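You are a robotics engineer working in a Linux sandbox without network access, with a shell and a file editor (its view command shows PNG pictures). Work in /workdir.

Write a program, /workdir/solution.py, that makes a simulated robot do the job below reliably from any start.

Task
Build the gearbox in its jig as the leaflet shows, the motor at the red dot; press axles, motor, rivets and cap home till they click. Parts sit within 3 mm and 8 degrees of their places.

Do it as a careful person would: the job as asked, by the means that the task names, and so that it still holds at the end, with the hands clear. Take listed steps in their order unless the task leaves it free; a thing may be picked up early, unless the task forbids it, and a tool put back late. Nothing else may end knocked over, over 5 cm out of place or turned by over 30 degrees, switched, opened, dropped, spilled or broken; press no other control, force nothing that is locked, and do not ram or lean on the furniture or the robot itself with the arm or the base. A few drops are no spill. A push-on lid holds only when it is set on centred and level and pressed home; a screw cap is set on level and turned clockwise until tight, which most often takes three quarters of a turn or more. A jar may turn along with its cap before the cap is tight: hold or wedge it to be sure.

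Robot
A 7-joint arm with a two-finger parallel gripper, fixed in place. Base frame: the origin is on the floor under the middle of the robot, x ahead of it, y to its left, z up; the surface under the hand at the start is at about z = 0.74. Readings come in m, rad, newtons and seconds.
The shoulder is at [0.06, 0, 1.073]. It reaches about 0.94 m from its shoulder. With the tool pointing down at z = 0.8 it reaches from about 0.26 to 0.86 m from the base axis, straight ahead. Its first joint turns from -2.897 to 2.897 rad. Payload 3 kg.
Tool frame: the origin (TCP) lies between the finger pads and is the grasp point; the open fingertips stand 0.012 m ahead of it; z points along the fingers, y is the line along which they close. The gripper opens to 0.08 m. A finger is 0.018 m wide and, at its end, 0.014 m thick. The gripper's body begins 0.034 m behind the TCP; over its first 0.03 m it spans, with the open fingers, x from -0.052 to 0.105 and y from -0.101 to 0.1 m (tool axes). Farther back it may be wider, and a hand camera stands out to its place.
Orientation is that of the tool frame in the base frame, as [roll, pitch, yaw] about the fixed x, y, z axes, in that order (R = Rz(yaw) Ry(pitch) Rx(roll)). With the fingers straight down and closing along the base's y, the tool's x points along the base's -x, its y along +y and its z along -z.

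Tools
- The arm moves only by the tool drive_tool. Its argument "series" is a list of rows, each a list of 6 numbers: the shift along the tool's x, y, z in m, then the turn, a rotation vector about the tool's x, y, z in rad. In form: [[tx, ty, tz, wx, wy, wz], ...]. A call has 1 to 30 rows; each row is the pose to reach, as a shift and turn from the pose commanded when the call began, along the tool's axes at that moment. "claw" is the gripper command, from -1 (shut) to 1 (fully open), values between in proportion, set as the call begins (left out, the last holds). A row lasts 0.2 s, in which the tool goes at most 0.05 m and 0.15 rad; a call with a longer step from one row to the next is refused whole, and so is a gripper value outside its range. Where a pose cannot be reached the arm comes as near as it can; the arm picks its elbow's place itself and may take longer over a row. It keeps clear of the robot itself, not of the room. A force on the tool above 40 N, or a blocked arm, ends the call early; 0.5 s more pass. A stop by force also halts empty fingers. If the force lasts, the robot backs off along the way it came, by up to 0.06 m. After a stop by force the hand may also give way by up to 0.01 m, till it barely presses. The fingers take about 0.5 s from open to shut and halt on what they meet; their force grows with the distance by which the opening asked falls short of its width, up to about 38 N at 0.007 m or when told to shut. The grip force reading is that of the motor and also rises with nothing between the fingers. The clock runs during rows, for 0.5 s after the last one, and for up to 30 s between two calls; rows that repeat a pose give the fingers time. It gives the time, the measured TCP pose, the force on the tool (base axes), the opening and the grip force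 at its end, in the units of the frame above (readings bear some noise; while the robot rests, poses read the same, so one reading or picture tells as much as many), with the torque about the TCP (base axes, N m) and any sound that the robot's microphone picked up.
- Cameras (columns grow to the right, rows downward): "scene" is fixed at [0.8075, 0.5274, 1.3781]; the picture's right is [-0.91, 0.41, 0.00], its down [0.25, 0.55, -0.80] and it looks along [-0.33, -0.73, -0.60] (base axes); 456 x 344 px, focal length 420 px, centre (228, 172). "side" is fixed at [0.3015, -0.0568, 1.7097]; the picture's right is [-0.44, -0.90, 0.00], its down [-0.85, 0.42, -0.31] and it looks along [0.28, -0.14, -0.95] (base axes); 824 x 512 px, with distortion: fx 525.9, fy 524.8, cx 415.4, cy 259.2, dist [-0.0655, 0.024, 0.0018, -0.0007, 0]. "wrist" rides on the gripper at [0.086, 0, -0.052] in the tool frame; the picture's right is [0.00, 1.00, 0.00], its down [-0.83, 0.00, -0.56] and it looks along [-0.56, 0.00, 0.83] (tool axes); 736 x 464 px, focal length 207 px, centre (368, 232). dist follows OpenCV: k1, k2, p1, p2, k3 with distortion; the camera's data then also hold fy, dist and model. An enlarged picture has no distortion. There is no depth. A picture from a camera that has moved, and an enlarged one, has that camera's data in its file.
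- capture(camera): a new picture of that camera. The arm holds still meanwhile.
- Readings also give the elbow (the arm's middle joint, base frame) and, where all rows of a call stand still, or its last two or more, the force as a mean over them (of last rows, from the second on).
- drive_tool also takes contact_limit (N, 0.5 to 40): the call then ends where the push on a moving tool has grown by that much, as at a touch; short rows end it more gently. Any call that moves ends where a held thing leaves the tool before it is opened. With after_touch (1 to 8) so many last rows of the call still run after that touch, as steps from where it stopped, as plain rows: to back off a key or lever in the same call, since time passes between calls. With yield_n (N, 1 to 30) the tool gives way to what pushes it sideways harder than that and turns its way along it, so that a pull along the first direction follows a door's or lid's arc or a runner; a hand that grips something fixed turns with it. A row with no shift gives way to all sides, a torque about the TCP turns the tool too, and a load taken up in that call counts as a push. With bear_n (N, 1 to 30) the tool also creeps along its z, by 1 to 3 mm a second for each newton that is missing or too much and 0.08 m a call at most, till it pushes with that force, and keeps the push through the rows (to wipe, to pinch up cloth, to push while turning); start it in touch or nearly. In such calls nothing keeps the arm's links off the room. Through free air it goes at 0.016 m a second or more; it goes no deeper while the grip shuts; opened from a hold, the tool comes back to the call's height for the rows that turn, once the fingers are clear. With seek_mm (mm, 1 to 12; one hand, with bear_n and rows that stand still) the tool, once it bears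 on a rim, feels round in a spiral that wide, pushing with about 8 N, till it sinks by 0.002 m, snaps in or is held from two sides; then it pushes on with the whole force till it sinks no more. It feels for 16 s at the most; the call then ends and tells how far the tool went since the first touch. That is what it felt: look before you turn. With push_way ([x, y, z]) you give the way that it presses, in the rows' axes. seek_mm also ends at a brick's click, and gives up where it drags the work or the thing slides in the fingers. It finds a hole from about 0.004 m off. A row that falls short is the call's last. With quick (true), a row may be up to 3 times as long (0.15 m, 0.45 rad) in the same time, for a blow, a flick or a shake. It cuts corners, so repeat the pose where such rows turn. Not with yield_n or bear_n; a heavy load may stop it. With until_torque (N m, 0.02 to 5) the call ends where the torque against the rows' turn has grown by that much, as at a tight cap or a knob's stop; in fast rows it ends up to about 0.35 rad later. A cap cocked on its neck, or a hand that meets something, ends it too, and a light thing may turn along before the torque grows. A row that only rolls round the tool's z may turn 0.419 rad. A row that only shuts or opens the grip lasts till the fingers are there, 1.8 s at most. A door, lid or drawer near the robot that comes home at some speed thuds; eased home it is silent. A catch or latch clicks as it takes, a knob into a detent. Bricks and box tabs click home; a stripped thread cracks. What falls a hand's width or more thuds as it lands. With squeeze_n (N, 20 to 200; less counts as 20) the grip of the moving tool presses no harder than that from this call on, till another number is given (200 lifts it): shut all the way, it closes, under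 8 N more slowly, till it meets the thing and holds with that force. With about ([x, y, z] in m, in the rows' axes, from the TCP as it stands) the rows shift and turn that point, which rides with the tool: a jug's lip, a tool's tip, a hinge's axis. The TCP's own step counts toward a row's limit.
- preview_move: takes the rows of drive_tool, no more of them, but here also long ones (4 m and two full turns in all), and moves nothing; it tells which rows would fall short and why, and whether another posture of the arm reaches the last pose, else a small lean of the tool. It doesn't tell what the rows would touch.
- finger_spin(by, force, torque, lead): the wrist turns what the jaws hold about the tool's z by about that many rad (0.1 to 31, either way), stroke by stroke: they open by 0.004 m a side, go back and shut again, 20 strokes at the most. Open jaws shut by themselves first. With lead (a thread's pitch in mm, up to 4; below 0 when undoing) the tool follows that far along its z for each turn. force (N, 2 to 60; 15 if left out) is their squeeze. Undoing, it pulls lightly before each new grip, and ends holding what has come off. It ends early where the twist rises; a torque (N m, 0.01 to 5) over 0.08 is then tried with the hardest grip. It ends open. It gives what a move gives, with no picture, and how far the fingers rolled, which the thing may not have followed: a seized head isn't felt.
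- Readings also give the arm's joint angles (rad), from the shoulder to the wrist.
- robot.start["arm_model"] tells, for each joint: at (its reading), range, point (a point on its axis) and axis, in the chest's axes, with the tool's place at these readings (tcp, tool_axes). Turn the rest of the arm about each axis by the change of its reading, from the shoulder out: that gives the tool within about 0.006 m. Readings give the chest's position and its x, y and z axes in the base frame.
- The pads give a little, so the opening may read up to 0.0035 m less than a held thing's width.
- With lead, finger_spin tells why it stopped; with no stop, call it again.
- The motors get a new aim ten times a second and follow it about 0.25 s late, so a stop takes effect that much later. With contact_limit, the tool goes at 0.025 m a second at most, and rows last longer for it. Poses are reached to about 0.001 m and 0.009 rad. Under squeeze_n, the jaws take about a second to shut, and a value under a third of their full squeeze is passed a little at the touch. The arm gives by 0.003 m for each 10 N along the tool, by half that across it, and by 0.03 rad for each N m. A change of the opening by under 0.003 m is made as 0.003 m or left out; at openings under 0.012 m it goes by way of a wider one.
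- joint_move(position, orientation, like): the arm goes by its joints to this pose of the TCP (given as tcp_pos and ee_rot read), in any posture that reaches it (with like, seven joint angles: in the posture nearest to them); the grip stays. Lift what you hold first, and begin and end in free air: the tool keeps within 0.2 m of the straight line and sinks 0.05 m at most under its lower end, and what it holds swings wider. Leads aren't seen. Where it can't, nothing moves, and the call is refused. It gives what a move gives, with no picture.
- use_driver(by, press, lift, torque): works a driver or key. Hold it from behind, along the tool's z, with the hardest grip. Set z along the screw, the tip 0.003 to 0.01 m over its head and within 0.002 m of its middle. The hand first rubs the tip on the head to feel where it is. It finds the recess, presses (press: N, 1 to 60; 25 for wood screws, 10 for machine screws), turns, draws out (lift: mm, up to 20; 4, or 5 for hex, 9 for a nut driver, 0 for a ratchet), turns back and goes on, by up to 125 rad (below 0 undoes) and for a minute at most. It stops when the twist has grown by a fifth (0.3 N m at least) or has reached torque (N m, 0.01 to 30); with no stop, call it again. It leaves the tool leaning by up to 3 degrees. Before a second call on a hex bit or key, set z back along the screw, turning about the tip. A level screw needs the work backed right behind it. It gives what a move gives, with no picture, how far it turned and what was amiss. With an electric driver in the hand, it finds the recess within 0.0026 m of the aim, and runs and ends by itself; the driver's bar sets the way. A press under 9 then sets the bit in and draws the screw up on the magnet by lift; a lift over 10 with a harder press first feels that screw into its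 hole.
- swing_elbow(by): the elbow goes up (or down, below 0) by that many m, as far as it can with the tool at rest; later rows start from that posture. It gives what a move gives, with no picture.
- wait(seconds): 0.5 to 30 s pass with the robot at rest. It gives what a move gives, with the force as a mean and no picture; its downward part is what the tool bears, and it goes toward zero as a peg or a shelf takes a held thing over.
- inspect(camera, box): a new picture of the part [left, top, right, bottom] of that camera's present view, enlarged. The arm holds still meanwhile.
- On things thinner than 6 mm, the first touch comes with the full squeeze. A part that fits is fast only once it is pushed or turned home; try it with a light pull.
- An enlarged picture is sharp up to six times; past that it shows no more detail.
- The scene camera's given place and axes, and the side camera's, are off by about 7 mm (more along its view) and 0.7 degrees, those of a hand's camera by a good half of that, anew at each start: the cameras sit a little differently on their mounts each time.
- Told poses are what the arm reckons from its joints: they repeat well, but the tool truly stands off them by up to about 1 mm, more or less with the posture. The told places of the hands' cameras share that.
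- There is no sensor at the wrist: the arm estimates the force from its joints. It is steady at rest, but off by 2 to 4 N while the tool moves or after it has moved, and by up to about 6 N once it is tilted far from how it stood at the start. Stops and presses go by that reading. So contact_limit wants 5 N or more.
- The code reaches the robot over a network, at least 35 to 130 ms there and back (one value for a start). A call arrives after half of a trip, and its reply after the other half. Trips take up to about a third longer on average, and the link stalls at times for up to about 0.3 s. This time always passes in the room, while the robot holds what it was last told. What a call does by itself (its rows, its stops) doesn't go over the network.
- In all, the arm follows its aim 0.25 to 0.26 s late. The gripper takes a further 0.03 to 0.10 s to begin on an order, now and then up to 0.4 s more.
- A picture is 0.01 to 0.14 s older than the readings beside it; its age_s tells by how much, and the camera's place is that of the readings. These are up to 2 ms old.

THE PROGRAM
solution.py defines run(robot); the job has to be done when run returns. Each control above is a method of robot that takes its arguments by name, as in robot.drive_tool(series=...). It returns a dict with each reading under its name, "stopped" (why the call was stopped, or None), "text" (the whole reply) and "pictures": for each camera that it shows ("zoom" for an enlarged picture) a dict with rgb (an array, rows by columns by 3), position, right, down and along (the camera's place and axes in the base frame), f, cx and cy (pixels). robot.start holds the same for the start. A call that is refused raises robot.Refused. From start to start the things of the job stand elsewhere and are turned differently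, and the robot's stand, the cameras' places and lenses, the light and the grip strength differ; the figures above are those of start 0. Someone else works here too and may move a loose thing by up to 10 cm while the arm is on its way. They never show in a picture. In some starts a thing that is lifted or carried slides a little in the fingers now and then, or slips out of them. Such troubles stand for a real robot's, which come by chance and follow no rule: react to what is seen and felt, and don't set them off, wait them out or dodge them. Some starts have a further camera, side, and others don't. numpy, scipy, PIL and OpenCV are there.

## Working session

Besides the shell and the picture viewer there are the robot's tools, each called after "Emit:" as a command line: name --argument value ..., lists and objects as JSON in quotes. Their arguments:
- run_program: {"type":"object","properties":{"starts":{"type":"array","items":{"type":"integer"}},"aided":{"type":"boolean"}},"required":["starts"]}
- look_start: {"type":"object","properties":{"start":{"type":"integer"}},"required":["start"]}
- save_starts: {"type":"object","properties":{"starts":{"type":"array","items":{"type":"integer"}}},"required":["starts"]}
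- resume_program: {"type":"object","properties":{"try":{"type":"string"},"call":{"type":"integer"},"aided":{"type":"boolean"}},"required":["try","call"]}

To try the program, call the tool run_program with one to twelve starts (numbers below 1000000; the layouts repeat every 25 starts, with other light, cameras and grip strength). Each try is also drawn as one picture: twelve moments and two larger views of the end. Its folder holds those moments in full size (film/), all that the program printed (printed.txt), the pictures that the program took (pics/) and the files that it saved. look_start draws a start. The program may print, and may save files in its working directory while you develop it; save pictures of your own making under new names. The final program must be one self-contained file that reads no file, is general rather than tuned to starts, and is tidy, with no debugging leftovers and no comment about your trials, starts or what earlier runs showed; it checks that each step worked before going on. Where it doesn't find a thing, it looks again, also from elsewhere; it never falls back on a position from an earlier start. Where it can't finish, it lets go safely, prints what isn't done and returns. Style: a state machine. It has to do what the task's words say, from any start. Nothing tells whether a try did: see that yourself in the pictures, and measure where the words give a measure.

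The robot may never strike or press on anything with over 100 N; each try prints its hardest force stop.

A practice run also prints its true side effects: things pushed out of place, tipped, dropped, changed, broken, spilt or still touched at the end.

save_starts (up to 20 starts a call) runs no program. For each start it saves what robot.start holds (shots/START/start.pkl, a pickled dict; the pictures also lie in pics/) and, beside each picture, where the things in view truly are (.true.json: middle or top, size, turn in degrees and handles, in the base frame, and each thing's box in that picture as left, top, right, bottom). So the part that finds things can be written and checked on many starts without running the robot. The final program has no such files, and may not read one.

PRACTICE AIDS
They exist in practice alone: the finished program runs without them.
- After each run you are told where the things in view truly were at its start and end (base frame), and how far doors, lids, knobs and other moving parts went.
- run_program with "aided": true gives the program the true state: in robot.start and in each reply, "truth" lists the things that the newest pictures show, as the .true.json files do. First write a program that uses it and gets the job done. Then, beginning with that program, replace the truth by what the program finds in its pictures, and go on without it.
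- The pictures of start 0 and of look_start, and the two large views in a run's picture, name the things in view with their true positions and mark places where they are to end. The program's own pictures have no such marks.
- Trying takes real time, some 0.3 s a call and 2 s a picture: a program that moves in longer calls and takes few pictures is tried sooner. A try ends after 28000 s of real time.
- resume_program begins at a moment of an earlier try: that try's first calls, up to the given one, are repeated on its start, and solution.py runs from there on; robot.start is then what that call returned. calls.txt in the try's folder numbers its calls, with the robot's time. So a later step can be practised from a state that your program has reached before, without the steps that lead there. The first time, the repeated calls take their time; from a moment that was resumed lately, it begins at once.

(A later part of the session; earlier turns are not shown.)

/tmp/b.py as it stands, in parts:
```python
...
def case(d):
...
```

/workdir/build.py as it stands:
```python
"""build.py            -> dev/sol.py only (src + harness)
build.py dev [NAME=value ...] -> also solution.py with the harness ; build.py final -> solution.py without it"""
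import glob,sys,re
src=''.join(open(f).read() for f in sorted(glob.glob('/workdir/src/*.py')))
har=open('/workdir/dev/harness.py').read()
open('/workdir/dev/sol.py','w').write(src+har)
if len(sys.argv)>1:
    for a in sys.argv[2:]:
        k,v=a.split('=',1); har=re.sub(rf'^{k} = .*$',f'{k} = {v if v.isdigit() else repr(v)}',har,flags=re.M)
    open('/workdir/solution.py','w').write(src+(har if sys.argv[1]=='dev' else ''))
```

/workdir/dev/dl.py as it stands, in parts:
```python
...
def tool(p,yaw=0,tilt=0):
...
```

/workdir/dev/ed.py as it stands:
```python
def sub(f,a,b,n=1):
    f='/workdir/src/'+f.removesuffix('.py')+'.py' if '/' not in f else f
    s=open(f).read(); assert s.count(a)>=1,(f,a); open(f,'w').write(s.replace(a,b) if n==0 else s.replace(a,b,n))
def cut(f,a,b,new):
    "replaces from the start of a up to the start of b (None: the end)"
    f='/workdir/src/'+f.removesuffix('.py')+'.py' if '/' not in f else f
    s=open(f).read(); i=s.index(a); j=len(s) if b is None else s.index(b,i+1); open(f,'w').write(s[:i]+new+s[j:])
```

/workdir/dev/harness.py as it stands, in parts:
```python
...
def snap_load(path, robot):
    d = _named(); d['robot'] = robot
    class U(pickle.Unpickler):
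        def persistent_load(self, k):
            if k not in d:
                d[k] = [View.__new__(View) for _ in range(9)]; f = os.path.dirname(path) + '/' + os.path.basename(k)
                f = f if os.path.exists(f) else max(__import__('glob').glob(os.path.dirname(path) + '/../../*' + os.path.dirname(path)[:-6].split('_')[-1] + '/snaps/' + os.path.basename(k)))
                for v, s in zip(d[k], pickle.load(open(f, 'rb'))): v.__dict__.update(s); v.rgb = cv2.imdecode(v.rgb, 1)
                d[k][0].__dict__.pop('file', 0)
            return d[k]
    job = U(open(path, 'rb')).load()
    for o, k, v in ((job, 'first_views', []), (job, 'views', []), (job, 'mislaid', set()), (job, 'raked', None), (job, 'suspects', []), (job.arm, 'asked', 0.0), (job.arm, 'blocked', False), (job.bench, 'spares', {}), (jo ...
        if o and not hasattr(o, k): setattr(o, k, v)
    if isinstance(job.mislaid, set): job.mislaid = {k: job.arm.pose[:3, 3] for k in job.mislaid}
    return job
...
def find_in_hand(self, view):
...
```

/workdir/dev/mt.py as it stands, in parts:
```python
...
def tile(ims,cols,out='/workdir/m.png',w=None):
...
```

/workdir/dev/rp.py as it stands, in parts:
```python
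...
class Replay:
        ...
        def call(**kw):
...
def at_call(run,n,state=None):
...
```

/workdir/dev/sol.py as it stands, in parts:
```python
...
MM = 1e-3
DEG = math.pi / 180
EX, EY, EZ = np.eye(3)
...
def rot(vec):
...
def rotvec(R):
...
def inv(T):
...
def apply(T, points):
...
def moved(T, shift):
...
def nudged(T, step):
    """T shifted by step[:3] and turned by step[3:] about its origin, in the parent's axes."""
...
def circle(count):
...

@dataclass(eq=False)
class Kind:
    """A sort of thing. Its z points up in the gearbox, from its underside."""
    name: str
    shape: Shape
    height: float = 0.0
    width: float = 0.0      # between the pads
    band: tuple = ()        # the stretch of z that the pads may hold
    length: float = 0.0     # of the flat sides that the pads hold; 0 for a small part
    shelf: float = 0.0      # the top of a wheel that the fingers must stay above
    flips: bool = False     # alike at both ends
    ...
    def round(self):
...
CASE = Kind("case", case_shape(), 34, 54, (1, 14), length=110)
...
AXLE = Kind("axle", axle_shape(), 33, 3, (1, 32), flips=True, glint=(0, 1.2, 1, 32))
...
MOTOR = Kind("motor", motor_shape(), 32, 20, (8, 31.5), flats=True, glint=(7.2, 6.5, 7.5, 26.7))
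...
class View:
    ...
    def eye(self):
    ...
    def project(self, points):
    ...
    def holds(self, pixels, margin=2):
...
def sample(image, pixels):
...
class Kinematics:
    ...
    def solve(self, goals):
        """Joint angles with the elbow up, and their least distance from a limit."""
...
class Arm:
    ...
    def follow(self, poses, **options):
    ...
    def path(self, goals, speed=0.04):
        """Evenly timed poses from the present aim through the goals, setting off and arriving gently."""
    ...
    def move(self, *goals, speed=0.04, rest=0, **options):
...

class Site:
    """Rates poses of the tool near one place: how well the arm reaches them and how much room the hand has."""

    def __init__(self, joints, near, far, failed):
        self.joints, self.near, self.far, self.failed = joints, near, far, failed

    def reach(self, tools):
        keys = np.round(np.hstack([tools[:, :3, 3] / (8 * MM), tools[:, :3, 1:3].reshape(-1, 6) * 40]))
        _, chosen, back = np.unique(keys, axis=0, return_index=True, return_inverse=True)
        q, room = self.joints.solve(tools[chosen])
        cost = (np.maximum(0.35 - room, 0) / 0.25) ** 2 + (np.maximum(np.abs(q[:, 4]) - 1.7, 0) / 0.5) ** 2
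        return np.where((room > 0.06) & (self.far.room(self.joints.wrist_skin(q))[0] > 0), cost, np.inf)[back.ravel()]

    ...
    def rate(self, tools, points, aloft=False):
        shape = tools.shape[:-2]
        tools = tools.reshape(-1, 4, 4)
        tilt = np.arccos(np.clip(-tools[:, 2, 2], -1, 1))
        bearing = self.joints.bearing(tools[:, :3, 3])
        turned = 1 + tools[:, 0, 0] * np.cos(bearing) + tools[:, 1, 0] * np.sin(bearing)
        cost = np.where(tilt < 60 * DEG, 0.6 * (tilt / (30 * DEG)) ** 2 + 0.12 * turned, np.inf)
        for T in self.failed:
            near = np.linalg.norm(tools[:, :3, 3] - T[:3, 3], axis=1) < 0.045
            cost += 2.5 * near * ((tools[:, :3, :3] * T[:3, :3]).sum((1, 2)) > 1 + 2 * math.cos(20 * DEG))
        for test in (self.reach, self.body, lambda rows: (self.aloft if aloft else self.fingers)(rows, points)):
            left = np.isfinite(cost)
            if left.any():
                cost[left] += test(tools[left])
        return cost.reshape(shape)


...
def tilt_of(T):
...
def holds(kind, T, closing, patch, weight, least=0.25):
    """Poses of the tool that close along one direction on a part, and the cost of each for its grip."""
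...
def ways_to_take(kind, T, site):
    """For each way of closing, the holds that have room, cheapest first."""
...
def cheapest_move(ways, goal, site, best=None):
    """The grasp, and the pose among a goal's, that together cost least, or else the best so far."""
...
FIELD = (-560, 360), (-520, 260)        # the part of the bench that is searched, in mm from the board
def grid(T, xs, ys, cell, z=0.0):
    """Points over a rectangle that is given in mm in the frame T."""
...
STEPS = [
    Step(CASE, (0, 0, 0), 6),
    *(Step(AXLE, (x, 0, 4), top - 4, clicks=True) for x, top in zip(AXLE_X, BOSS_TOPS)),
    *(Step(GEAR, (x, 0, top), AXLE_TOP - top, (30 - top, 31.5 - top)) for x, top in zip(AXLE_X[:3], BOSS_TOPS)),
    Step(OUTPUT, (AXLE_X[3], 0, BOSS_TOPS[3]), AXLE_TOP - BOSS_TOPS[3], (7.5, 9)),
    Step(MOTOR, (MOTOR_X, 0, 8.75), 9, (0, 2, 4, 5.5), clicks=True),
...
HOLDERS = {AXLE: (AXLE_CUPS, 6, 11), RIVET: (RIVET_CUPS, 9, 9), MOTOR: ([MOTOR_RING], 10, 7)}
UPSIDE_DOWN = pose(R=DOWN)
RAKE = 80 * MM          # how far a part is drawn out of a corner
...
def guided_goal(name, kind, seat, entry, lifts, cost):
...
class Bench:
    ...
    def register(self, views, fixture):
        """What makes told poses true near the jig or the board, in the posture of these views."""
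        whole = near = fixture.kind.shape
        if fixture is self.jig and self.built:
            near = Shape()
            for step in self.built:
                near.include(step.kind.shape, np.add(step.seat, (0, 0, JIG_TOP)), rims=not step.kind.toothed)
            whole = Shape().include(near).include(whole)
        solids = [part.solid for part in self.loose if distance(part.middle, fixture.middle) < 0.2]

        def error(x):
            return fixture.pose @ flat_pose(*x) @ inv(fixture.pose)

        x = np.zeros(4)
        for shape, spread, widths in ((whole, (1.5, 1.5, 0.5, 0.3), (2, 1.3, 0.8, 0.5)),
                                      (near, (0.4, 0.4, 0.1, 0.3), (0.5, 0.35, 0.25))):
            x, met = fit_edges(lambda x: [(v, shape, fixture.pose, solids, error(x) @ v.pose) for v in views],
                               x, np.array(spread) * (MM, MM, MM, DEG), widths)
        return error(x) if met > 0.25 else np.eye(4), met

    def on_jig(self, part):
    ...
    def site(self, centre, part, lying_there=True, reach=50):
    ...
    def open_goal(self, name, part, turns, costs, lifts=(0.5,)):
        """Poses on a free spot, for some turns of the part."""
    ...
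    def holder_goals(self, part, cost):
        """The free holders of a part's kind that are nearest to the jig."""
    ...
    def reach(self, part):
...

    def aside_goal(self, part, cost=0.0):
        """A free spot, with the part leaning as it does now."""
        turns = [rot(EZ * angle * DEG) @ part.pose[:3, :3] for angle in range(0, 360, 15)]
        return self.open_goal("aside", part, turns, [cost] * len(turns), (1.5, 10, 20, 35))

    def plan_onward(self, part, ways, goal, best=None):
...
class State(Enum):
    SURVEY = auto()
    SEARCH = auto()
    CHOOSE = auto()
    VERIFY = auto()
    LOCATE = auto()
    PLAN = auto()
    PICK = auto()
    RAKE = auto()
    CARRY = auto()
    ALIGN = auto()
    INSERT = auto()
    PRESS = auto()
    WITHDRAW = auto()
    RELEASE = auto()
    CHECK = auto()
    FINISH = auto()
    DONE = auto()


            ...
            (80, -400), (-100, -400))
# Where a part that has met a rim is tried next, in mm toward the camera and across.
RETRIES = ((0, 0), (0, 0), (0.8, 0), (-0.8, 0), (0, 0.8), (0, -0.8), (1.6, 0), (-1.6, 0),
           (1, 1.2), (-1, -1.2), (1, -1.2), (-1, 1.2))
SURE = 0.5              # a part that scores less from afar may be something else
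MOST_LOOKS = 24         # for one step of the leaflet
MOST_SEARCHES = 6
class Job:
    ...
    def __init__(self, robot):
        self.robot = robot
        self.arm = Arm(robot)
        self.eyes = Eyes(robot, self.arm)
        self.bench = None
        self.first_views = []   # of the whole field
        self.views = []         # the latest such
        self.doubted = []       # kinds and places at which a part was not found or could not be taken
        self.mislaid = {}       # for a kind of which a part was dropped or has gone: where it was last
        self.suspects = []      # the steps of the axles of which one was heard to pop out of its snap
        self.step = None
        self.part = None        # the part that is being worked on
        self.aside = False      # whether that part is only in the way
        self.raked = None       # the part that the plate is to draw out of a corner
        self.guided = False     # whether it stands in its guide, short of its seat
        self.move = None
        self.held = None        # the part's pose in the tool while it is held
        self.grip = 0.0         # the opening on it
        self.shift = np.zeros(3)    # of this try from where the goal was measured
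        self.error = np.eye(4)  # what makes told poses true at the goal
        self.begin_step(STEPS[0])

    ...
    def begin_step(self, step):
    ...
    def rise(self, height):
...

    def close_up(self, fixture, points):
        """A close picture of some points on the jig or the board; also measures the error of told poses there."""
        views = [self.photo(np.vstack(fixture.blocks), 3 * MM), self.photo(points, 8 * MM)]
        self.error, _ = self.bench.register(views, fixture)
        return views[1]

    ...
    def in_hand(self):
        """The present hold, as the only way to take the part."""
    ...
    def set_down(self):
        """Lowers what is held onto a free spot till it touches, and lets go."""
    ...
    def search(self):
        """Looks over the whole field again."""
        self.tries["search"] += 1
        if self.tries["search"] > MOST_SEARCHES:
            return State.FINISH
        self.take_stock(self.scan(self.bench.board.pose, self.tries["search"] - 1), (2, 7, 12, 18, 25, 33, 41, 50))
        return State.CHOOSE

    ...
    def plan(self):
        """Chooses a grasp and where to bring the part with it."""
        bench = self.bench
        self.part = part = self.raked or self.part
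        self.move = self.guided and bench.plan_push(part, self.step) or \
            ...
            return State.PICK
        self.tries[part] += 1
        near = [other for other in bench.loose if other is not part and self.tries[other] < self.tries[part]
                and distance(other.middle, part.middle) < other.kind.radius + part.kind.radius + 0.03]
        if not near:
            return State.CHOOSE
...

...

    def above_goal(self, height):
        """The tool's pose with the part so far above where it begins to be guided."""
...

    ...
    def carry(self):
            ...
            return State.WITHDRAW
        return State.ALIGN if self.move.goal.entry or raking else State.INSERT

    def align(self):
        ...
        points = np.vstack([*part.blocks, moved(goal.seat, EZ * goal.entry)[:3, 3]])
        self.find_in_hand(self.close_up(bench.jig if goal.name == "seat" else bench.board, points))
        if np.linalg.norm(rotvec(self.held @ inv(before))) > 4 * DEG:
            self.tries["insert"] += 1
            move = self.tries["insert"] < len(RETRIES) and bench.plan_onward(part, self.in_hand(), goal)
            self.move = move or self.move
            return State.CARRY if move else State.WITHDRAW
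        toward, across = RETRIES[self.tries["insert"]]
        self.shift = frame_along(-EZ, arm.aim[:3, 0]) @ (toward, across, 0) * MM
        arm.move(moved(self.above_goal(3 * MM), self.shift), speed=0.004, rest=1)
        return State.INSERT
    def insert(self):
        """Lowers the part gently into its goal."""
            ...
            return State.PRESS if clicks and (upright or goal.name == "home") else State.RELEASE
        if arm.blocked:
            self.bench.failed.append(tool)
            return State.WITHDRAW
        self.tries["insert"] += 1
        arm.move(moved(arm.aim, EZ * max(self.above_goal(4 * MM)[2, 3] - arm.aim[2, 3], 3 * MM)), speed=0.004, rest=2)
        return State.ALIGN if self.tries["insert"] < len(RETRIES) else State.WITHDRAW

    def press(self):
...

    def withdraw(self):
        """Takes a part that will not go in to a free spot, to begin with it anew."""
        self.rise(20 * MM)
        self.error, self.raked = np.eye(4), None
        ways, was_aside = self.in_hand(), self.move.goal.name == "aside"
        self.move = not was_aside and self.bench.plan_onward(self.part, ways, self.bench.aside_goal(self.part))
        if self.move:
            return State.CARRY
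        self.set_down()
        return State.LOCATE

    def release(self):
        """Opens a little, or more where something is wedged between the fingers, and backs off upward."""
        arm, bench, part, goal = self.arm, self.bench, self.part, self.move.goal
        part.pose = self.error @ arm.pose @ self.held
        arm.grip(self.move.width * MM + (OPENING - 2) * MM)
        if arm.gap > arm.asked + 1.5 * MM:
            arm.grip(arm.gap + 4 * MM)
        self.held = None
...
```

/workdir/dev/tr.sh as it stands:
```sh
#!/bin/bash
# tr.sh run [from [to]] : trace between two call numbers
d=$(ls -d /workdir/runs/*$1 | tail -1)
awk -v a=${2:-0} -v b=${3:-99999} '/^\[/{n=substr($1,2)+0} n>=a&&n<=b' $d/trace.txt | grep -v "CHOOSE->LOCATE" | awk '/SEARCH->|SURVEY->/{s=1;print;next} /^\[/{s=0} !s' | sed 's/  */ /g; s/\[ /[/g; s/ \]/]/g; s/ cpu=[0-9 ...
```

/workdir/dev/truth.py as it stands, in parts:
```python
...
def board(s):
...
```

```bash
cd /workdir && cat > /tmp/e2.py <<'EOF'
import sys; sys.path.insert(0,'/workdir/dev')
from ed import *
# retries, unclear holds, withdrawing
cut('j_job','# Where a part that has met a rim','SURE = 0.5','''# The tries to insert a part: how far the measured error is trusted, and a shift in mm toward the camera and across.
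RETRIES = ((1, 0, 0), (1, 0, 0), (0.3, 0, 0), (0.7, 0.9, 0), (0.7, -0.9, 0), (0.7, 0, 0.9), (0.7, 0, -0.9))
''')
sub('j_job','''        self.find_in_hand(self.close_up(bench.jig if goal.name == "seat" else bench.board, points))
''','''        met = self.find_in_hand(self.close_up(bench.jig if goal.name == "seat" else bench.board, points))
        self.askew = met < (0.45 if part.kind is MOTOR else 0.57) and self.tries["askew"] < 2
        if self.askew:
            self.tries["askew"] += 1
            return State.WITHDRAW
''')
sub('j_job','''        toward, across = RETRIES[self.tries["insert"]]
''','''        trust, toward, across = RETRIES[self.tries["insert"]]
        self.error = nudged(np.eye(4), trust * np.r_[self.error[:3, 3], rotvec(self.error)])
''')
sub('j_job','''        if arm.blocked:
            self.bench.failed.append(tool)
            return State.WITHDRAW
        self.tries["insert"] += 1
        arm.move(moved(arm.aim, EZ * max(self.above_goal(4 * MM)[2, 3] - arm.aim[2, 3], 3 * MM)), speed=0.004, rest=2)
        return State.ALIGN if self.tries["insert"] < len(RETRIES) else State.WITHDRAW
''','''        self.tries["insert"] += 1
        if arm.blocked or self.tries["insert"] >= len(RETRIES):
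            self.bench.failed.append(tool)
            return State.WITHDRAW
        arm.move(moved(arm.aim, EZ * max(self.above_goal(4 * MM)[2, 3] - arm.aim[2, 3], 3 * MM)), speed=0.004, rest=2)
        return State.ALIGN
''')
cut('j_job','    def withdraw(self):','    def release(self):','''    def withdraw(self):
        """Takes a part that will not go in to a holder or a free spot, to begin with it anew."""
        bench, part, name = self.bench, self.part, self.move.goal.name
        self.rise(20 * MM)
        ways, goals = self.in_hand(), []
        if name == "seat" and part.kind in HOLDERS and not self.askew:
            goals += bench.holder_goals(part, 0.0)
        if name != "aside":
            goals.append(bench.aside_goal(part, 5.0))
        self.move, self.error, self.raked, self.askew, self.tries["insert"] = None, np.eye(4), None, False, 0
        for goal in goals:
            self.move = bench.plan_onward(part, ways, goal, self.move)
        if self.move:
            return State.CARRY
        self.set_down()
        return State.LOCATE

''')
sub('j_job','''        self.grip = 0.0         # the opening on it
''','''        self.grip = 0.0         # the opening on it
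        self.askew = False      # whether it sits between the fingers in a way that could not be made out
        self.pours = 0          # how often the case was to be tipped out
''')
# pouring
sub('j_job','''    RAKE = auto()
''','''    RAKE = auto()
    EMPTY = auto()
    POUR = auto()
''')
sub('j_job','''        self.tries["search"] += 1
        if self.tries["search"] > MOST_SEARCHES:
''','''        self.tries["search"] += 1
        if self.tries["search"] == 3 and self.may_pour():
            return State.EMPTY
        if self.tries["search"] > MOST_SEARCHES:
''')
sub('j_job','''        self.tries[part] += 1
        near = [other for other in bench.loose''','''        self.tries[part] += 1
        if part.kind is AXLE and bench.on_jig(part) and self.may_pour():
            return State.EMPTY
        near = [other for other in bench.loose''')
sub('j_job','''    def close_up(self, fixture, points):''','''    def may_pour(self):
        """Whether an axle has gone astray while the case holds nothing else that would fall out."""
        fast = all(step.kind in (CASE, AXLE) for step in self.bench.built)
        return self.step.kind is AXLE and AXLE in self.mislaid and fast and self.pours < 3

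    def close_up(self, fixture, points):''')
sub('j_job','''    def above_goal(self, height):''','''    def empty(self):
        """Sets out to tip the case, as an axle seems to lie in it where the fingers cannot get at it."""
        bench = self.bench
        self.pours += 1
        self.move = bench.plan_pour(bench.built[STEPS[0]])
        if not self.move:
            return State.CHOOSE
        self.begin_step(STEPS[0])
        self.part, self.aside = bench.built.pop(self.step), False
        bench.loose = [self.part] + [part for part in bench.loose if part.kind is not AXLE or not bench.on_jig(part)]
        return State.PICK

    def pour(self):
        """Gives the axle time to fall out of the tipped case, which then goes back into the jig."""
        arm, seat = self.arm, self.bench.seat(self.step)
        arm.follow([moved(arm.aim, EZ * lift * MM) for lift in (12, 0, 12, 0, 0, 0, 0)])
        self.mislaid[AXLE] = self.move.goal.seat[:3, 3]
        self.move = replace(self.move, goal=guided_goal("seat", CASE, seat, self.step.entry, (0,), 0.0), spot=seat)
        return State.CARRY

    def above_goal(self, height):''')
sub('j_job','''        return State.ALIGN if self.move.goal.entry or raking else State.INSERT
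''','''        if self.move.goal.name == "pour":
            return State.POUR
        return State.ALIGN if self.move.goal.entry or raking else State.INSERT
''')
sub('i_bench','if fixture is self.jig and self.built:','if fixture is self.jig and STEPS[0] in self.built:')
sub('i_bench','''    def aside_goal(self''','''    def plan_pour(self, case):
        """How to take the case and tip it over a free spot, the motor's cradle uppermost."""
        ways = list(ways_to_take(CASE, case.pose, self.site(case.middle, case)))
        slopes = list(itertools.product(range(0, 360, 15), (115, 125, 135)))
        turns = [rot(EZ * yaw * DEG) @ rot(EY * tilt * DEG) for yaw, tilt in slopes]
        goal = self.open_goal("pour", case, turns, [(135 - tilt) / 4 for _, tilt in slopes], (3, 15, 30))
        return cheapest_move(ways, goal, replace(self.site(goal.seat[:3, 3], case, False), most_tilt=90 * DEG))

    def aside_goal(self''')
cut('f_plan','class Site:','    def reach(self, tools):','''@dataclass
class Site:
    """Rates poses of the tool near one place: how well the arm reaches them and how much room the hand has."""
    joints: Kinematics
    near: Relief
    far: Relief
    failed: list
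    most_tilt: float = 60 * DEG

''')
sub('f_plan','np.where(tilt < 60 * DEG,','np.where(tilt < self.most_tilt,')
sub('/workdir/dev/harness.py',"(job.arm, 'asked', 0.0),","(job.arm, 'asked', 0.0), (job, 'askew', False), (job, 'pours', 0),")
EOF
python /tmp/e2.py && python build.py && cat > dev/t90.py <<'EOF'
from rp import *
for a in sys.argv[1:]:
    run,n=a.split(':'); job,st,robot=at_call(run,int(n),'PLAN'); b=job.bench
    t=time.process_time(); m=b.plan_pour(b.built[STEPS[0]])
    if not m: print(a,'none'); continue
    put=m.spot@inv(m.part)@m.tool; q,room=job.arm.joints.solve([m.tool,put])
    print(a,round(time.process_time()-t,1),'cost',round(m.cost,1),'tilts',tilt_of(m.tool@UPSIDE_DOWN)/DEG,tilt_of(put@UPSIDE_DOWN)/DEG,'case',tilt_of(m.spot)/DEG,'grip',(inv(m.part)@m.tool)[:3,3]/MM,'put',put[:3,3],'camz',put[2,0].round(2),q,room)
EOF
cd dev && python -u t90.py 037_start209:142 037_start203:130 036_start24:120 036_start7:110 036_start18:110 037_start205:120 2>&1 | cut -c1-400
```

```text
037_start209:142 4.6 cost 10.3 tilts 48.000000324071124 77.00121636885535 case 124.99999999991975 grip [-42.542   0.     15.517] put [0.438 0.252 0.842] camz -0.97 [[ 0.522  0.869  0.     1.629 -0.746  1.252 -0.579]
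 [ 0.176  0.554  0.     2.221  1.168  1.48  -2.796]] [0.859 0.816]
037_start203:130 4.6 cost 10.3 tilts 48.00000072320379 76.99748591771375 case 124.99999999991975 grip [-42.542  -0.     15.513] put [0.335 0.371 0.842] camz -0.97 [[ 1.184  0.959  0.     1.465 -0.806  1.251 -0.693]
 [ 0.542  0.622  0.     2.084  1.021  1.566 -2.763]] [0.769 0.884]
036_start24:120 4.1 cost 11.3 tilts 52.00000030579389 73.00403360228513 case 124.99999999991975 grip [-43.23   -0.     15.278] put [ 0.393 -0.461  0.843] camz -0.96 [[ 0.206  0.739  0.     1.916 -1.062  1.083 -0.544]
 [-0.688  0.516  0.     2.243 -1.858  1.139 -3.525]] [0.989 0.123]
036_start7:110 4.3 cost 10.3 tilts 48.00000012495675 77.00443084245546 case 124.99999999991975 grip [-42.541   0.     15.516] put [ 0.501 -0.13   0.841] camz -0.97 [[ 0.362  0.77   0.     1.828 -0.883  1.119 -0.568]
 [-0.688  0.59   0.     2.151  1.094  1.521 -2.778]] [0.957 0.87 ]
036_start18:110 4.0 cost 11.3 tilts 48.00000125942584 76.9929380142817 case 124.99999999991975 grip [-42.543  -0.     15.504] put [0.392 0.395 0.843] camz -0.97 [[ 1.305  1.397  0.     0.649 -0.701  1.594 -0.881]
 [ 0.517  0.736  0.     1.86   1.002  1.634 -2.676]] [0.099 0.971]
037_start205:120 4.6 cost 10.3 tilts 50.000000478805106 74.99484960691699 case 124.99999999991975 grip [-42.881  -0.     15.398] put [0.478 0.325 0.842] camz -0.97 [[ 1.266  1.044  0.     1.312 -0.767  1.365 -0.696]
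 [ 0.316  0.726  0.     1.864  1.038  1.579 -2.655]] [0.684 0.993]
```

```bash
cd /workdir && ls runs/037_start209/snaps | sed -n 30,48p | tr '\n' ' ' && python build.py dev STOP_AFTER=5 RESUME=/workdir/runs/037_start209/snaps/0138_LOCATE.pkl
```

```text
0083_CHOOSE.pkl 0083_LOCATE.pkl 0087_PICK.pkl 0087_PLAN.pkl 0093_CARRY.pkl 0094_ALIGN.pkl 0097_INSERT.pkl 0101_PRESS.pkl 0104_RELEASE.pkl 0106_CHECK.pkl 0108_CHOOSE.pkl 0108_LOCATE.pkl 0112_PICK.pkl 0112_PLAN.pkl 0118_CARRY.pkl 0120_SEARCH.pkl 0138.views 0138_CHOOSE.pkl 0138_LOCATE.pkl 
```

Emit:
resume_program --try "037_start209" --call 138

```text
start 209: the program ran to its end; ended at 496 s after 111 calls; force stops 0; side effects: none; picture: runs/040_start209/film.png
truly, at the start (base frame, m): grey gear case middle [0.464, 0.002, 0.757], turned 43.0 degrees; white gear middle [0.775, -0.003, 0.758], turned -90.0 degrees; white gear middle [0.775, -0.053, 0.758], turned -90.0 degrees; white gear middle [0.775, -0.103, 0.758], turned -90.0 degrees; orange output gear middle [0.754, -0.189, 0.762], turned 112.0 degrees; long red sleeve middle [0.829, 0.167, 0.748], turned -61.0 degrees; middle yellow sleeve middle [0.639, -0.335, 0.746], turned -90.0 degrees; short blue sleeve middle [0.529, 0.105, 0.744], turned -28.0 degrees; blue top plate middle [0.452, -0.194, 0.75], turned -98.0 degrees; black feed roller middle [0.723, -0.276, 0.752], turned -83.0 degrees; small motor middle [0.726, 0.034, 0.752], turned 90.0 degrees; black push rivet middle [0.567, -0.289, 0.745], turned -7.0 degrees; black push rivet middle [0.528, -0.195, 0.745], turned 155.0 degrees; black push rivet middle [0.478, -0.292, 0.745], turned -83.0 degrees; black push rivet middle [0.778, 0.12, 0.745], turned -102.0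 degrees; green shaft cap middle [0.707, 0.08, 0.744], turned 60.0 degrees
truly, at the end (base frame, m): grey gear case middle [0.62, 0.147, 0.765], turned -90.0 degrees; white gear middle [0.775, -0.002, 0.758], turned -90.0 degrees; white gear middle [0.775, -0.052, 0.758], turned -90.0 degrees; white gear middle [0.775, -0.102, 0.758], turned -90.0 degrees; orange output gear middle [0.754, -0.189, 0.762], turned 112.0 degrees; long red sleeve middle [0.829, 0.167, 0.748], turned -61.0 degrees; middle yellow sleeve middle [0.639, -0.335, 0.746], turned -90.0 degrees; short blue sleeve middle [0.529, 0.105, 0.744], turned -28.0 degrees; blue top plate middle [0.452, -0.194, 0.75], turned -98.0 degrees; black feed roller middle [0.723, -0.276, 0.752], turned -83.0 degrees; steel axle middle [0.62, 0.177, 0.769], turned -75.0 degrees; steel axle middle [0.62, 0.153, 0.769], turned -41.0 degrees; steel axle middle [0.62, 0.105, 0.769], turned -133.0 degrees; steel axle middle [0.62, 0.129, 0.769], turned -29.0 degrees; small motor middle [0.725, 0.034, 0.752], turned 90.0 degrees; black push rivet middle [0.567, -0.289, 0.745], turned -7.0 degrees
Not built in: white gear, white gear, white gear, output gear, motor, red sleeve, yellow sleeve, blue sleeve, plate, rivet, rivet, rivet, rivet, roller, cap
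built 5 cpu 73 {'SEARCH': 1, 'LOCATE': 4, 'PICK': 4, 'PRESS': 2}
```

```bash
cd /workdir && W=170 dev/tr.sh 040_start209 | cut -c1-170 | head -70
```

```text
[138] LOCATE->PLAN axle b=[-264.76 -107.19 12.98] t90 t=261
 register met=0.90 d=[0.03 0.07 0.07] r=-0.21
 identify axle score=0.62 d=[0.15 0.1 -2.32] tilt=90
[142] PLAN->EMPTY axle b=[-264.76 -107.19 12.98] t90 t=261
[142] EMPTY->PICK case b=[-275.07 -100.17 25.] t0 seat[0. 0. 0.] t=261
[142] PICK->CARRY case b=[-275.07 -100.17 25.] t0 seat[0. 0. 0.] gap=53.6 t=309
 fit case met=0.84 d=[-0.06 0.58 -0.01] r=[-0.03 0.07 0.15]
[150] CARRY->POUR case b=[-275.07 -100.17 25.] t0 seat[0. 0. 0.] t=315
[151] POUR->CARRY case b=[-275.07 -100.17 25.] t0 seat[0. 0. 0.] t=317
[152] CARRY->ALIGN case b=[-275.07 -100.17 25.] t0 seat[0. 0. 0.] t=333
 #155 joint_move None q=[-0.08 0.15 0.02 2.19 -0. 0.8 0.]
[156] ALIGN->INSERT case b=[-275.36 -100.38 40.51] t0 seat[0.35 15.51 0.19] t=335
 register met=0.95 d=[0.11 -0.12 -0.06] r=-0.05
 hand 0.82 0.82 0.82 0.82 d=[0.09 0.08 0.05] r=[-0.22 -0.09 0.01] met=0.82
[159] INSERT->RELEASE case b=[-275.36 -100.38 40.51] t0 seat[0.35 15.51 0.19] t=337
[160] RELEASE->CHECK case b=[-274.73 -100.17 25.08] t0 seat[0.34 0.08 0.32] t=340
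[162] CHECK->CHOOSE case b=[-275.07 -100.17 25.] t0 seat[0. 0. 0.] t=340
 register met=0.90 d=[0.09 0.02 -0.09] r=-0.02
 fit case met=0.85 d=[0.02 -0.29 0.05] r=[-0.01 0.08 0.22]
[164] LOCATE->PLAN axle b=[-17.93 -58.05 22.54] t0 t=349
 identify axle score=0.72 d=[-0.05 -0.07 0.04] tilt=0
[168] PLAN->PICK axle b=[-17.93 -58.05 22.54] t0 goal=seat cost=0.0 w=3.0 rough=False tilt 0->0 lift=0.0 mid=[0. 0. 15.5] t=349
[168] PICK->CARRY axle b=[-17.93 -58.05 22.54] t0 gap=2.2 t=364
 fit axle met=0.91 d=[-0.21 0.01 -0.06] r=[-0.08 0.02 -0.]
[175] CARRY->ALIGN axle b=[-17.93 -58.05 22.54] t0 t=368
[176] ALIGN->INSERT axle b=[-257.37 -99.83 52.44] t0 seat[0.46 23.93 0.02] t=370
 register met=0.79 d=[-0.22 -0.15 -0.32] r=-0.34
 hand 0.93 0.78 0.93 0.93 d=[0.02 -0.06 -0.61] r=[0.06 0.13 -0.] met=0.93
[179] INSERT->PRESS axle b=[-257.37 -99.83 52.44] t0 seat[0.46 23.93 0.02] t=374
[180] PRESS->RELEASE axle b=[-257.37 -99.83 52.44] t0 seat[0.46 23.93 0.02] t=378
 #181 [] p=[621.1 130. 784.4] F=[-1. 0. 12.] 
 #182 [] snap p=[620.8 129.7 783.4] F=[-1. 0. 18.] 
[183] RELEASE->CHECK axle b=[-257.07 -100.04 28.52] t0 seat[0.14 0.01 0.14] t=381
[185] CHECK->CHOOSE axle b=[-257.07 -100.18 28.51] t0 seat[0. 0. 0.] t=381
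 register met=0.80 d=[-0.39 -0.06 -0.18] r=-0.13
 fit axle met=0.97 d=[0.01 0. 0.17] r=[-0.03 -0.06 0.]
[187] CHOOSE->SEARCH axle b=[-257.07 -100.18 28.51] t0 t=381
[187] SEARCH->CHOOSE axle b=[-257.07 -100.18 28.51] t0 plate[67 -268 11]; output gear[62 34 21].90; white gear[-76 55 18].73; white gear[-25 55 18].72; white gear[-125 55
[205] LOCATE->PLAN axle b=[-387.09 -259.44 1.42] t90 t=423
 identify axle score=0.88 d=[-0.59 0.85 -1.82] tilt=90
[209] PLAN->PICK axle b=[-387.09 -259.44 1.42] t90 goal=holder cost=7.1 w=3.0 rough=False tilt 48->42 lift=0.0 mid=[-0.35 0. 20.56] t=423
[209] PICK->CARRY axle b=[-387.09 -259.44 1.42] t90 gap=1.8 t=441
 fit axle met=0.58 d=[0.54 -1.14 -0.07] r=[0.01 -0. -0.04]
 #214 [] p=[464.2 272.9 754.8] F=[1. 1. 8.] 
[218] CARRY->ALIGN axle b=[-387.09 -259.44 1.42] t90 t=446
[219] ALIGN->INSERT axle b=[-126.02 -57.67 44.86] t0 t=448
 register met=0.70 d=[0.18 -0.37 -0.92] r=-0.01
 hand 0.88 0.89 0.89 0.90 d=[0.23 0.07 0.3] r=[-0.25 0.29 0.22] met=0.88
[222] INSERT->RELEASE axle b=[-126.02 -57.67 44.86] t0 t=451
[223] RELEASE->LOCATE axle b=[-126.31 -57.82 22.27] t0 t=454
[225] LOCATE->PLAN axle b=[-126.51 -57.27 22.46] t4 t=461
 identify axle score=0.69 d=[0.54 0.2 0.19] tilt=4
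[229] PLAN->PICK axle b=[-126.51 -57.27 22.46] t4 goal=seat cost=0.0 w=3.0 rough=False tilt 0->0 lift=0.0 mid=[-0. -0. 17.5] t=461
[229] PICK->CARRY axle b=[-126.51 -57.27 22.46] t4 gap=2.0 t=476
 fit axle met=0.83 d=[0.93 0.14 -0.03] r=[-0.89 0.02 0.]
[236] CARRY->ALIGN axle b=[-126.51 -57.27 22.46] t4 t=479
[237] ALIGN->INSERT axle b=[-233.14 -100.59 56.41] t0 seat[0.4 27.89 0.21] t=482
 register met=0.80 d=[-0.31 -0.14 -0.07] r=-0.11
 hand 0.94 0.84 0.93 0.93 d=[0.37 -0.09 0.25] r=[0.14 2.03 0.] met=0.94
[240] INSERT->PRESS axle b=[-233.14 -100.59 56.41] t0 seat[0.4 27.89 0.21] t=486
[241] PRESS->RELEASE axle b=[-233.14 -100.59 56.41] t0 seat[0.4 27.89 0.21] t=490
 #242 [] p=[621.1 106.3 786.7] F=[0. -1. 13.] 
 #243 [] snap p=[621. 106.3 785.4] F=[1. 0. 18.] 
[244] RELEASE->CHECK axle b=[-233.63 -99.83 27.77] t0 seat[0.66 -0.74 0.23] t=493
[246] CHECK->CHOOSE axle b=[-233.07 -100.19 28.51] t0 seat[0. 0. 0.] t=493
 register met=0.81 d=[0.03 -0.12 -0.16] r=-0.12
 fit axle met=0.97 d=[0.03 -0.02 0.17] r=[-0.08 -0.13 0.]
[248] FINISH->DONE axle b=[-233.07 -100.19 28.51] t0 seat[0. 0. 0.] t=496
```

View /workdir/runs/040_start209/film.png

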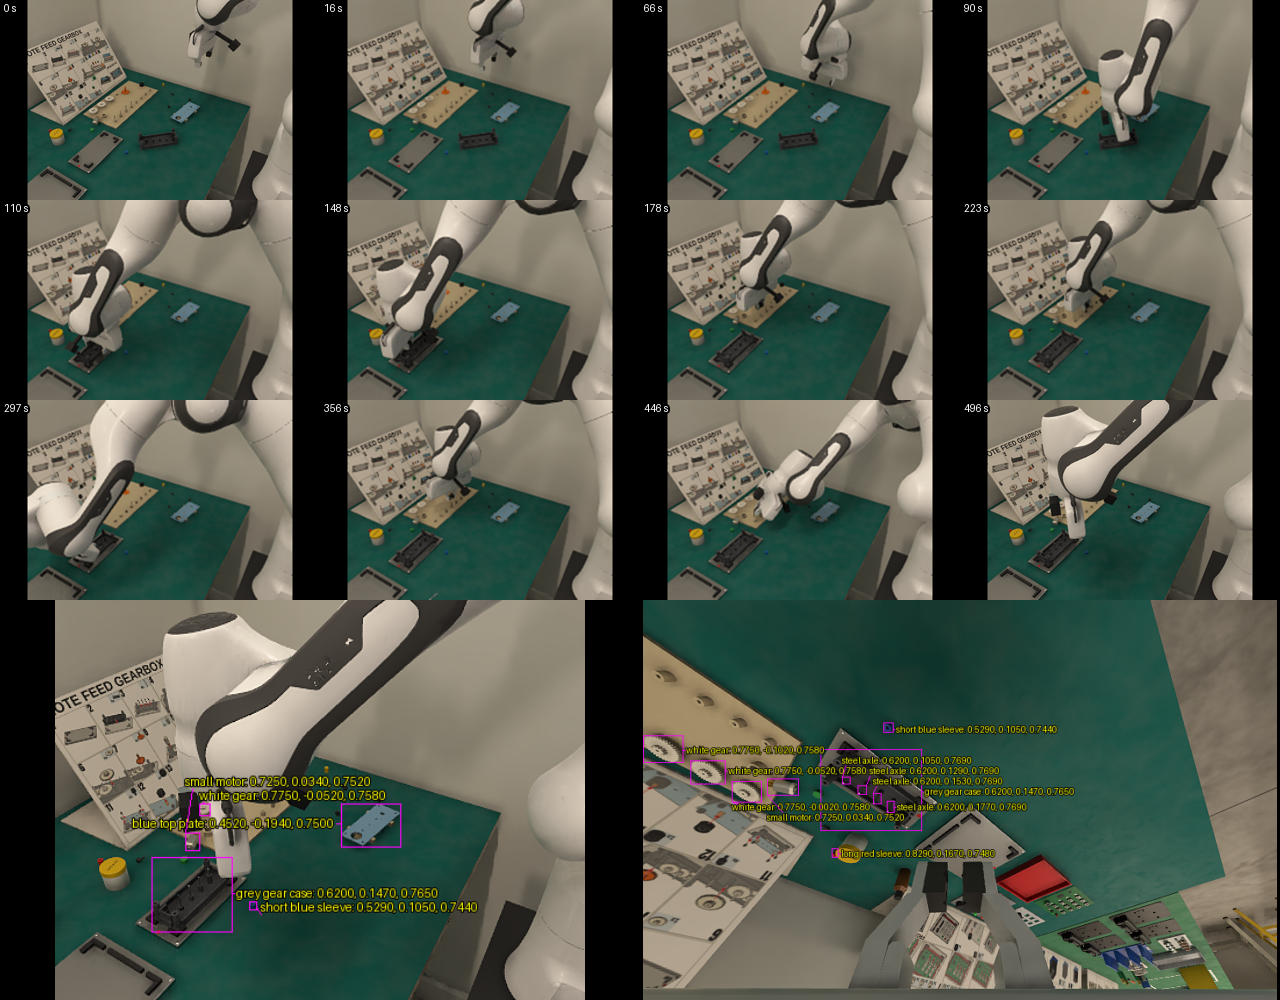

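```bash
cd /workdir && W=200 dev/tr.sh 037_start204 | grep -i "yellow" | cut -c1-200 | head -24; cat dev/an.py | head -40
```

```text
[404] LOCATE->PLAN yellow sleeve b=[206.89 -69.09 7.08] t0 t=780
 identify yellow sleeve score=0.69 d=[-0.54 -0.36 0.32] tilt=0
[409] PLAN->CHOOSE yellow sleeve b=[206.89 -69.09 7.08] t0 t=780
[409] LOCATE->PLAN yellow sleeve b=[206.64 -69.01 7.12] t0 t=807
 identify yellow sleeve score=0.69 d=[-0.12 0.24 0.04] tilt=0
[413] PLAN->CHOOSE yellow sleeve b=[206.64 -69.01 7.12] t0 t=807
[413] LOCATE->PLAN yellow sleeve b=[206.97 -68.97 7.06] t0 t=835
 identify yellow sleeve score=0.67 d=[0.26 -0.21 -0.05] tilt=0
[417] PLAN->CHOOSE yellow sleeve b=[206.97 -68.97 7.06] t0 t=835
[417] LOCATE->PLAN yellow sleeve b=[207.14 -69. 6.69] t0 t=863
 identify yellow sleeve score=0.66 d=[0.1 -0.14 -0.37] tilt=0
[421] PLAN->CHOOSE yellow sleeve b=[207.14 -69. 6.69] t0 t=863
[421] LOCATE->SEARCH yellow sleeve b=[207.14 -69. 6.69] t0 t=863
[421] SEARCH->CHOOSE yellow sleeve b=[207.14 -69. 6.69] t0 plate[124 -204 11]; roller[68 88 8].58; cap[-36 -142 6].98; blue sleeve[-188 29 5].93; rivet[-201 -27 5].53; rivet[187 7 4].53; rivet[5 90 7]
[439] CHOOSE->SEARCH yellow sleeve b=[207.14 -69. 6.69] t0 t=913
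[439] SEARCH->CHOOSE yellow sleeve b=[207.14 -69. 6.69] t0 plate[124 -204 11]; roller[68 88 8].58; cap[-36 -142 6].98; blue sleeve[-188 29 5].93; rivet[-201 -27 5].53; rivet[187 7 4].53; rivet[5 90 7]
[457] CHOOSE->SEARCH yellow sleeve b=[207.14 -69. 6.69] t0 t=942
[457] SEARCH->CHOOSE yellow sleeve b=[207.14 -69. 6.69] t0 plate[124 -204 11]; roller[68 88 8].58; cap[-36 -142 6].98; blue sleeve[-188 29 5].93; rivet[-201 -27 5].53; rivet[187 7 4].53; rivet[5 90 7]
[475] LOCATE->PLAN yellow sleeve b=[207.42 -69.06 6.6] t0 t=985
 identify yellow sleeve score=0.86 d=[-0.25 -0.77 -0.64] tilt=0
[479] PLAN->PICK yellow sleeve b=[207.42 -69.06 6.6] t0 goal=seat cost=0.7 w=9.6 rough=False tilt 16->16 lift=9.0 mid=[-2.5 0. 9.89] t=985
[479] PICK->CARRY yellow sleeve b=[207.42 -69.06 6.6] t0 gap=8.6 t=996
 fit yellow sleeve met=0.98 d=[0.15 -0.03 0.11] r=[-0.05 0.01 -0.]
[485] CARRY->ALIGN yellow sleeve b=[207.42 -69.06 6.6] t0 t=1002
"an.py run...: one line per pick, with what was unusual"
import sys,glob,re
def rows(d):
    R=[]
    for l in open(d+'/trace.txt'):
        m=re.match(r'\[(\d+)\] (\w+)->(\w+) (.*)',l)
        if m: R.append([int(m[1]),m[2],m[3],m[4],[]])
        elif R: R[-1][4].append(l.strip())
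    return R
def num(s): return re.sub(r'\s+',' ',re.sub(r'(\.\d)\d+',r'\1',s)).replace('[ ','[').replace(' ]',']')
def summary(d,lo=0,hi=1e9):
    out=[]; last=None
    for n,a,b,s,sub in rows(d):
        if not lo<=n<=hi: continue
        name=s.split(' b=')[0]; t=' '.join(sub); seat=re.search(r'seat\[(.*?)\]',s); tilt=re.search(r' t(\d+) ',s)
        if a in('LOCATE',) and (name!=last): out.append(f'\n{n} {name}:'); last=name
        if a=='LOCATE':
            sc=re.findall(r'score=([-\d.]+)',t) or re.findall(r'fit \w+ met=([\d.]+)',t)[-1:] or ['-']
            out.append(f'L{n}({sc[0][1:]} t{tilt[1]})'+('' if b=='PLAN' else '>'+b))
        elif a=='PLAN':
            m=re.search(r'goal=(\w+) cost=([\d.]+).*tilt (\S+)',s); out.append(f'{m[1]}{m[2]},{m[3].replace("->","/")}' if m and b=='PICK' else 'noplan')
        elif a=='PICK':
            if b not in('CARRY','INSERT'): out.append(f"pick{n}>{b}[{' '.join(re.findall(r'met=[\d.]+|stop\w*|row.{12}',t))} {re.search(r'gap=\S+',s)[0]}]")
        elif a=='ALIGN':
            m=re.search(r'hand (\S+) (.*?) d=\[(.*?)\] r=\[(.*?)\]',t); dd=max(abs(float(x)) for x in m[3].split()); rr=max(abs(float(x)) for x in m[4].split()); rg=re.search(r'register met=(\S+)',t)[1]
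            if dd>1 or rr>2.5 or float(m[1])<.5 or float(rg)<.45: out.append(f'A{n}(h{m[1][1:]} d{dd:.1f} r{rr:.0f} g{rg[1:]})')
        elif a=='INSERT' and b in('ALIGN','WITHDRAW'): out.append('x')
        elif a=='PRESS':
            F=re.findall(r'F=\[.*?([-\d.]+)\s*\]',t); out.append('P'+(F and str(int(max(map(float,F)))) or ''))
        elif a=='CHECK' and b!='CHOOSE': out.append(f'C({num(seat[1]) if seat else ""})' +('' if b=='PLAN' else '>'+b))
        elif a=='SEARCH': out.append(f'SEARCH{n}')
        elif b=='SEARCH' and a not in('CHOOSE',): out.append(f'{a}{n}>SEARCH')
        for w in re.findall(r'\b(snap|pop|thud|crack\w*|Traceback|blocked|left the|leaves)\b',t): out.append({'snap':'*'}.get(w,w.upper()+str(n)))
    return ' '.join(out)
if __name__=='__main__':
    args=[a for a in sys.argv[1:] if not a.isdigit() or a.startswith('0')]; lim=[int(a) for a in sys.argv[1:] if a not in args]
    for a in args:
        for d in sorted(glob.glob(f'/workdir/runs/{a}' if '_' in a else f'/workdir/runs/{a}_*')): print('==',d.split('/')[-1],summary(d,*lim))
```

```bash
cd /workdir/dev && cat > t91.py <<'EOF'
"t91.py run:call...: clutter maps"
from rp import *
ims=[]
for a in sys.argv[1:]:
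    run,n=a.split(':'); job,st,robot=at_call(run,int(n)); b=job.bench; h=b.clutter.heights/MM
    pts=grid(b.board.pose,*FIELD,1.5); tot=0; cnt=1e-3
    for v in job.views:
        px=v.project(pts); w=v.holds(px)/(np.linalg.norm(pts-v.eye,axis=2)**8); tot=tot+sample(v.rgb.astype(np.float32),px)*w[...,None]; cnt=cnt+w
    im=np.uint8(np.clip(tot/cnt[...,None]*1.3,0,255))[:,:,::-1].copy(); H=cv2.resize(h,im.shape[1::-1],interpolation=cv2.INTER_NEAREST)
    im[H>0]=im[H>0]*0.6+0.4*cv2.applyColorMap(np.uint8(np.clip(H*2,0,255)),cv2.COLORMAP_JET)[H>0]
    for p in b.loose:
        u=(apply(inv(b.board.pose),p.middle)[:2]/MM-(FIELD[0][0],FIELD[1][0]))/1.5; cv2.circle(im,tuple(map(int,u)),8,(255,0,255),1)
    ims.append(im[::-1].copy())
tile(ims,2,w=700)
EOF
python t91.py 037_start204:409 037_start204:479; cd ..; W=400 dev/tr.sh 037_start204 | grep "SEARCH->\|SURVEY->" | cut -c1-420
```

```text
[0] SURVEY->CHOOSE axle[-126 -58 23]; axle[-90 -58 23]; axle[-54 -58 23]; axle[-18 -58 23]; case[-218 -304 17]; plate[124 -204 11]; output gear[103 24 23].88; white gear[-75 56 17].78; white gear[-25 56 18].77; white gear[-125 55 18].77; roller[68 88 8].58; cap[-36 -142 6].98; red sleeve[-240 0 8].96; yellow sleeve[207 -68 7].91; blue sleeve[-188 29 5].93; motor[-103 -109 10].59; rivet[-201 -27 5]
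[64] SEARCH->CHOOSE axle b=[-171.28 -63.82 61.3] t0 axle[-90 -58 23]; axle[-54 -58 23]; axle[-18 -58 23]; plate[124 -204 11]; output gear[103 24 23].88; white gear[-75 56 17].78; white gear[-25 56 18].77; white gear[-125 55 18].77; roller[68 88 8].58; cap[-36 -142 6].98; red sleeve[-240 0 8].96; yellow sleeve[207 -68 7].91; blue sleeve[-188 29 5].93; motor[-103 -109 10].59; rivet[-201 -27 5].53; r
[135] SEARCH->CHOOSE axle b=[-191.31 -68.16 69.49] t0 axle[-90 -58 23]; axle[-54 -58 23]; axle[-18 -58 23]; plate[124 -204 11]; output gear[103 24 23].88; white gear[-75 56 17].78; white gear[-25 56 18].77; white gear[-125 55 18].77; roller[68 88 8].58; cap[-36 -142 6].98; red sleeve[-240 0 8].96; yellow sleeve[207 -68 7].91; blue sleeve[-188 29 5].93; motor[-103 -109 10].59; rivet[-201 -27 5].53;
[421] SEARCH->CHOOSE yellow sleeve b=[207.14 -69. 6.69] t0 plate[124 -204 11]; roller[68 88 8].58; cap[-36 -142 6].98; blue sleeve[-188 29 5].93; rivet[-201 -27 5].53; rivet[187 7 4].53; rivet[5 90 7]; rivet[202 37 5] fix=[0.76 -0.62 9.23][-0.15 -0.01 0.08] t=913
[439] SEARCH->CHOOSE yellow sleeve b=[207.14 -69. 6.69] t0 plate[124 -204 11]; roller[68 88 8].58; cap[-36 -142 6].98; blue sleeve[-188 29 5].93; rivet[-201 -27 5].53; rivet[187 7 4].53; rivet[5 90 7]; rivet[202 37 5] fix=[0.76 -0.62 9.23][-0.15 -0.01 0.08] t=942
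[457] SEARCH->CHOOSE yellow sleeve b=[207.14 -69. 6.69] t0 plate[124 -204 11]; roller[68 88 8].58; cap[-36 -142 6].98; blue sleeve[-188 29 5].93; rivet[-201 -27 5].53; rivet[187 7 4].53; rivet[5 90 7]; rivet[202 37 5]; yellow sleeve[207 -68 7].49 fix=[0.76 -0.62 9.23][-0.15 -0.01 0.08] t=974
[558] SEARCH->CHOOSE rivet b=[-44.68 1.52 78.99] t95 plate[124 -204 11]; roller[-273 -246 11]; cap[-36 -142 6].98; rivet[-201 -27 5].53; rivet[187 7 4].53; rivet[-156 -237 6]; rivet[14 54 7].41 fix=[0.76 -0.62 9.23][-0.15 -0.01 0.08] t=1189
[661] SEARCH->CHOOSE rivet b=[-20.56 -48.05 38.58] t0 roller[-273 -246 11]; cap[-36 -142 6].98; rivet[-201 -27 5].53; rivet[-156 -237 6]; rivet[18 -58 18]; rivet[7 -79 21].40 fix=[0.76 -0.62 9.23][-0.15 -0.01 0.08] t=1418
[762] SEARCH->CHOOSE rivet b=[7. -79.23 21.06] t0 roller[-273 -246 11]; cap[-36 -142 6].98; rivet[18 -58 18]; rivet[7 -79 21].15 fix=[0.76 -0.62 9.23][-0.15 -0.01 0.08] t=1599
[784] SEARCH->CHOOSE rivet b=[7. -79.23 21.06] t0 roller[-273 -246 11]; cap[-36 -142 6].98; rivet[18 -58 18]; rivet[87 -240 12].12 fix=[0.76 -0.62 9.23][-0.15 -0.01 0.08] t=1639
[818] SEARCH->CHOOSE rivet b=[140.85 -211.14 8.64] t90 roller[-273 -246 11]; cap[-36 -142 6].98; rivet[8 -79 20].06 fix=[0.76 -0.62 9.23][-0.15 -0.01 0.08] t=1708
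[840] SEARCH->CHOOSE rivet b=[7.53 -78.69 20.31] t0 roller[-273 -246 11]; cap[-36 -142 6].98; rivet[7 -79 21].04 fix=[0.76 -0.62 9.23][-0.15 -0.01 0.08] t=1748
[862] SEARCH->CHOOSE rivet b=[7. -79.23 21.06] t0 roller[-273 -246 11]; cap[-36 -142 6].98; rivet[153 -235 12].09; rivet[133 -216 18].05 fix=[0.76 -0.62 9.23][-0.15 -0.01 0.08] t=1788
[892] SEARCH->CHOOSE rivet b=[7. -79.23 21.06] t0 roller[-273 -246 11]; cap[-36 -142 6].98; rivet[7 -79 21].01 fix=[0.76 -0.62 9.23][-0.15 -0.01 0.08] t=1841
[914] SEARCH->FINISH rivet b=[7.43 -79.23 21.06] t0 roller[-273 -246 11]; cap[-36 -142 6].98 fix=[0.76 -0.62 9.23][-0.15 -0.01 0.08] t=1854
```

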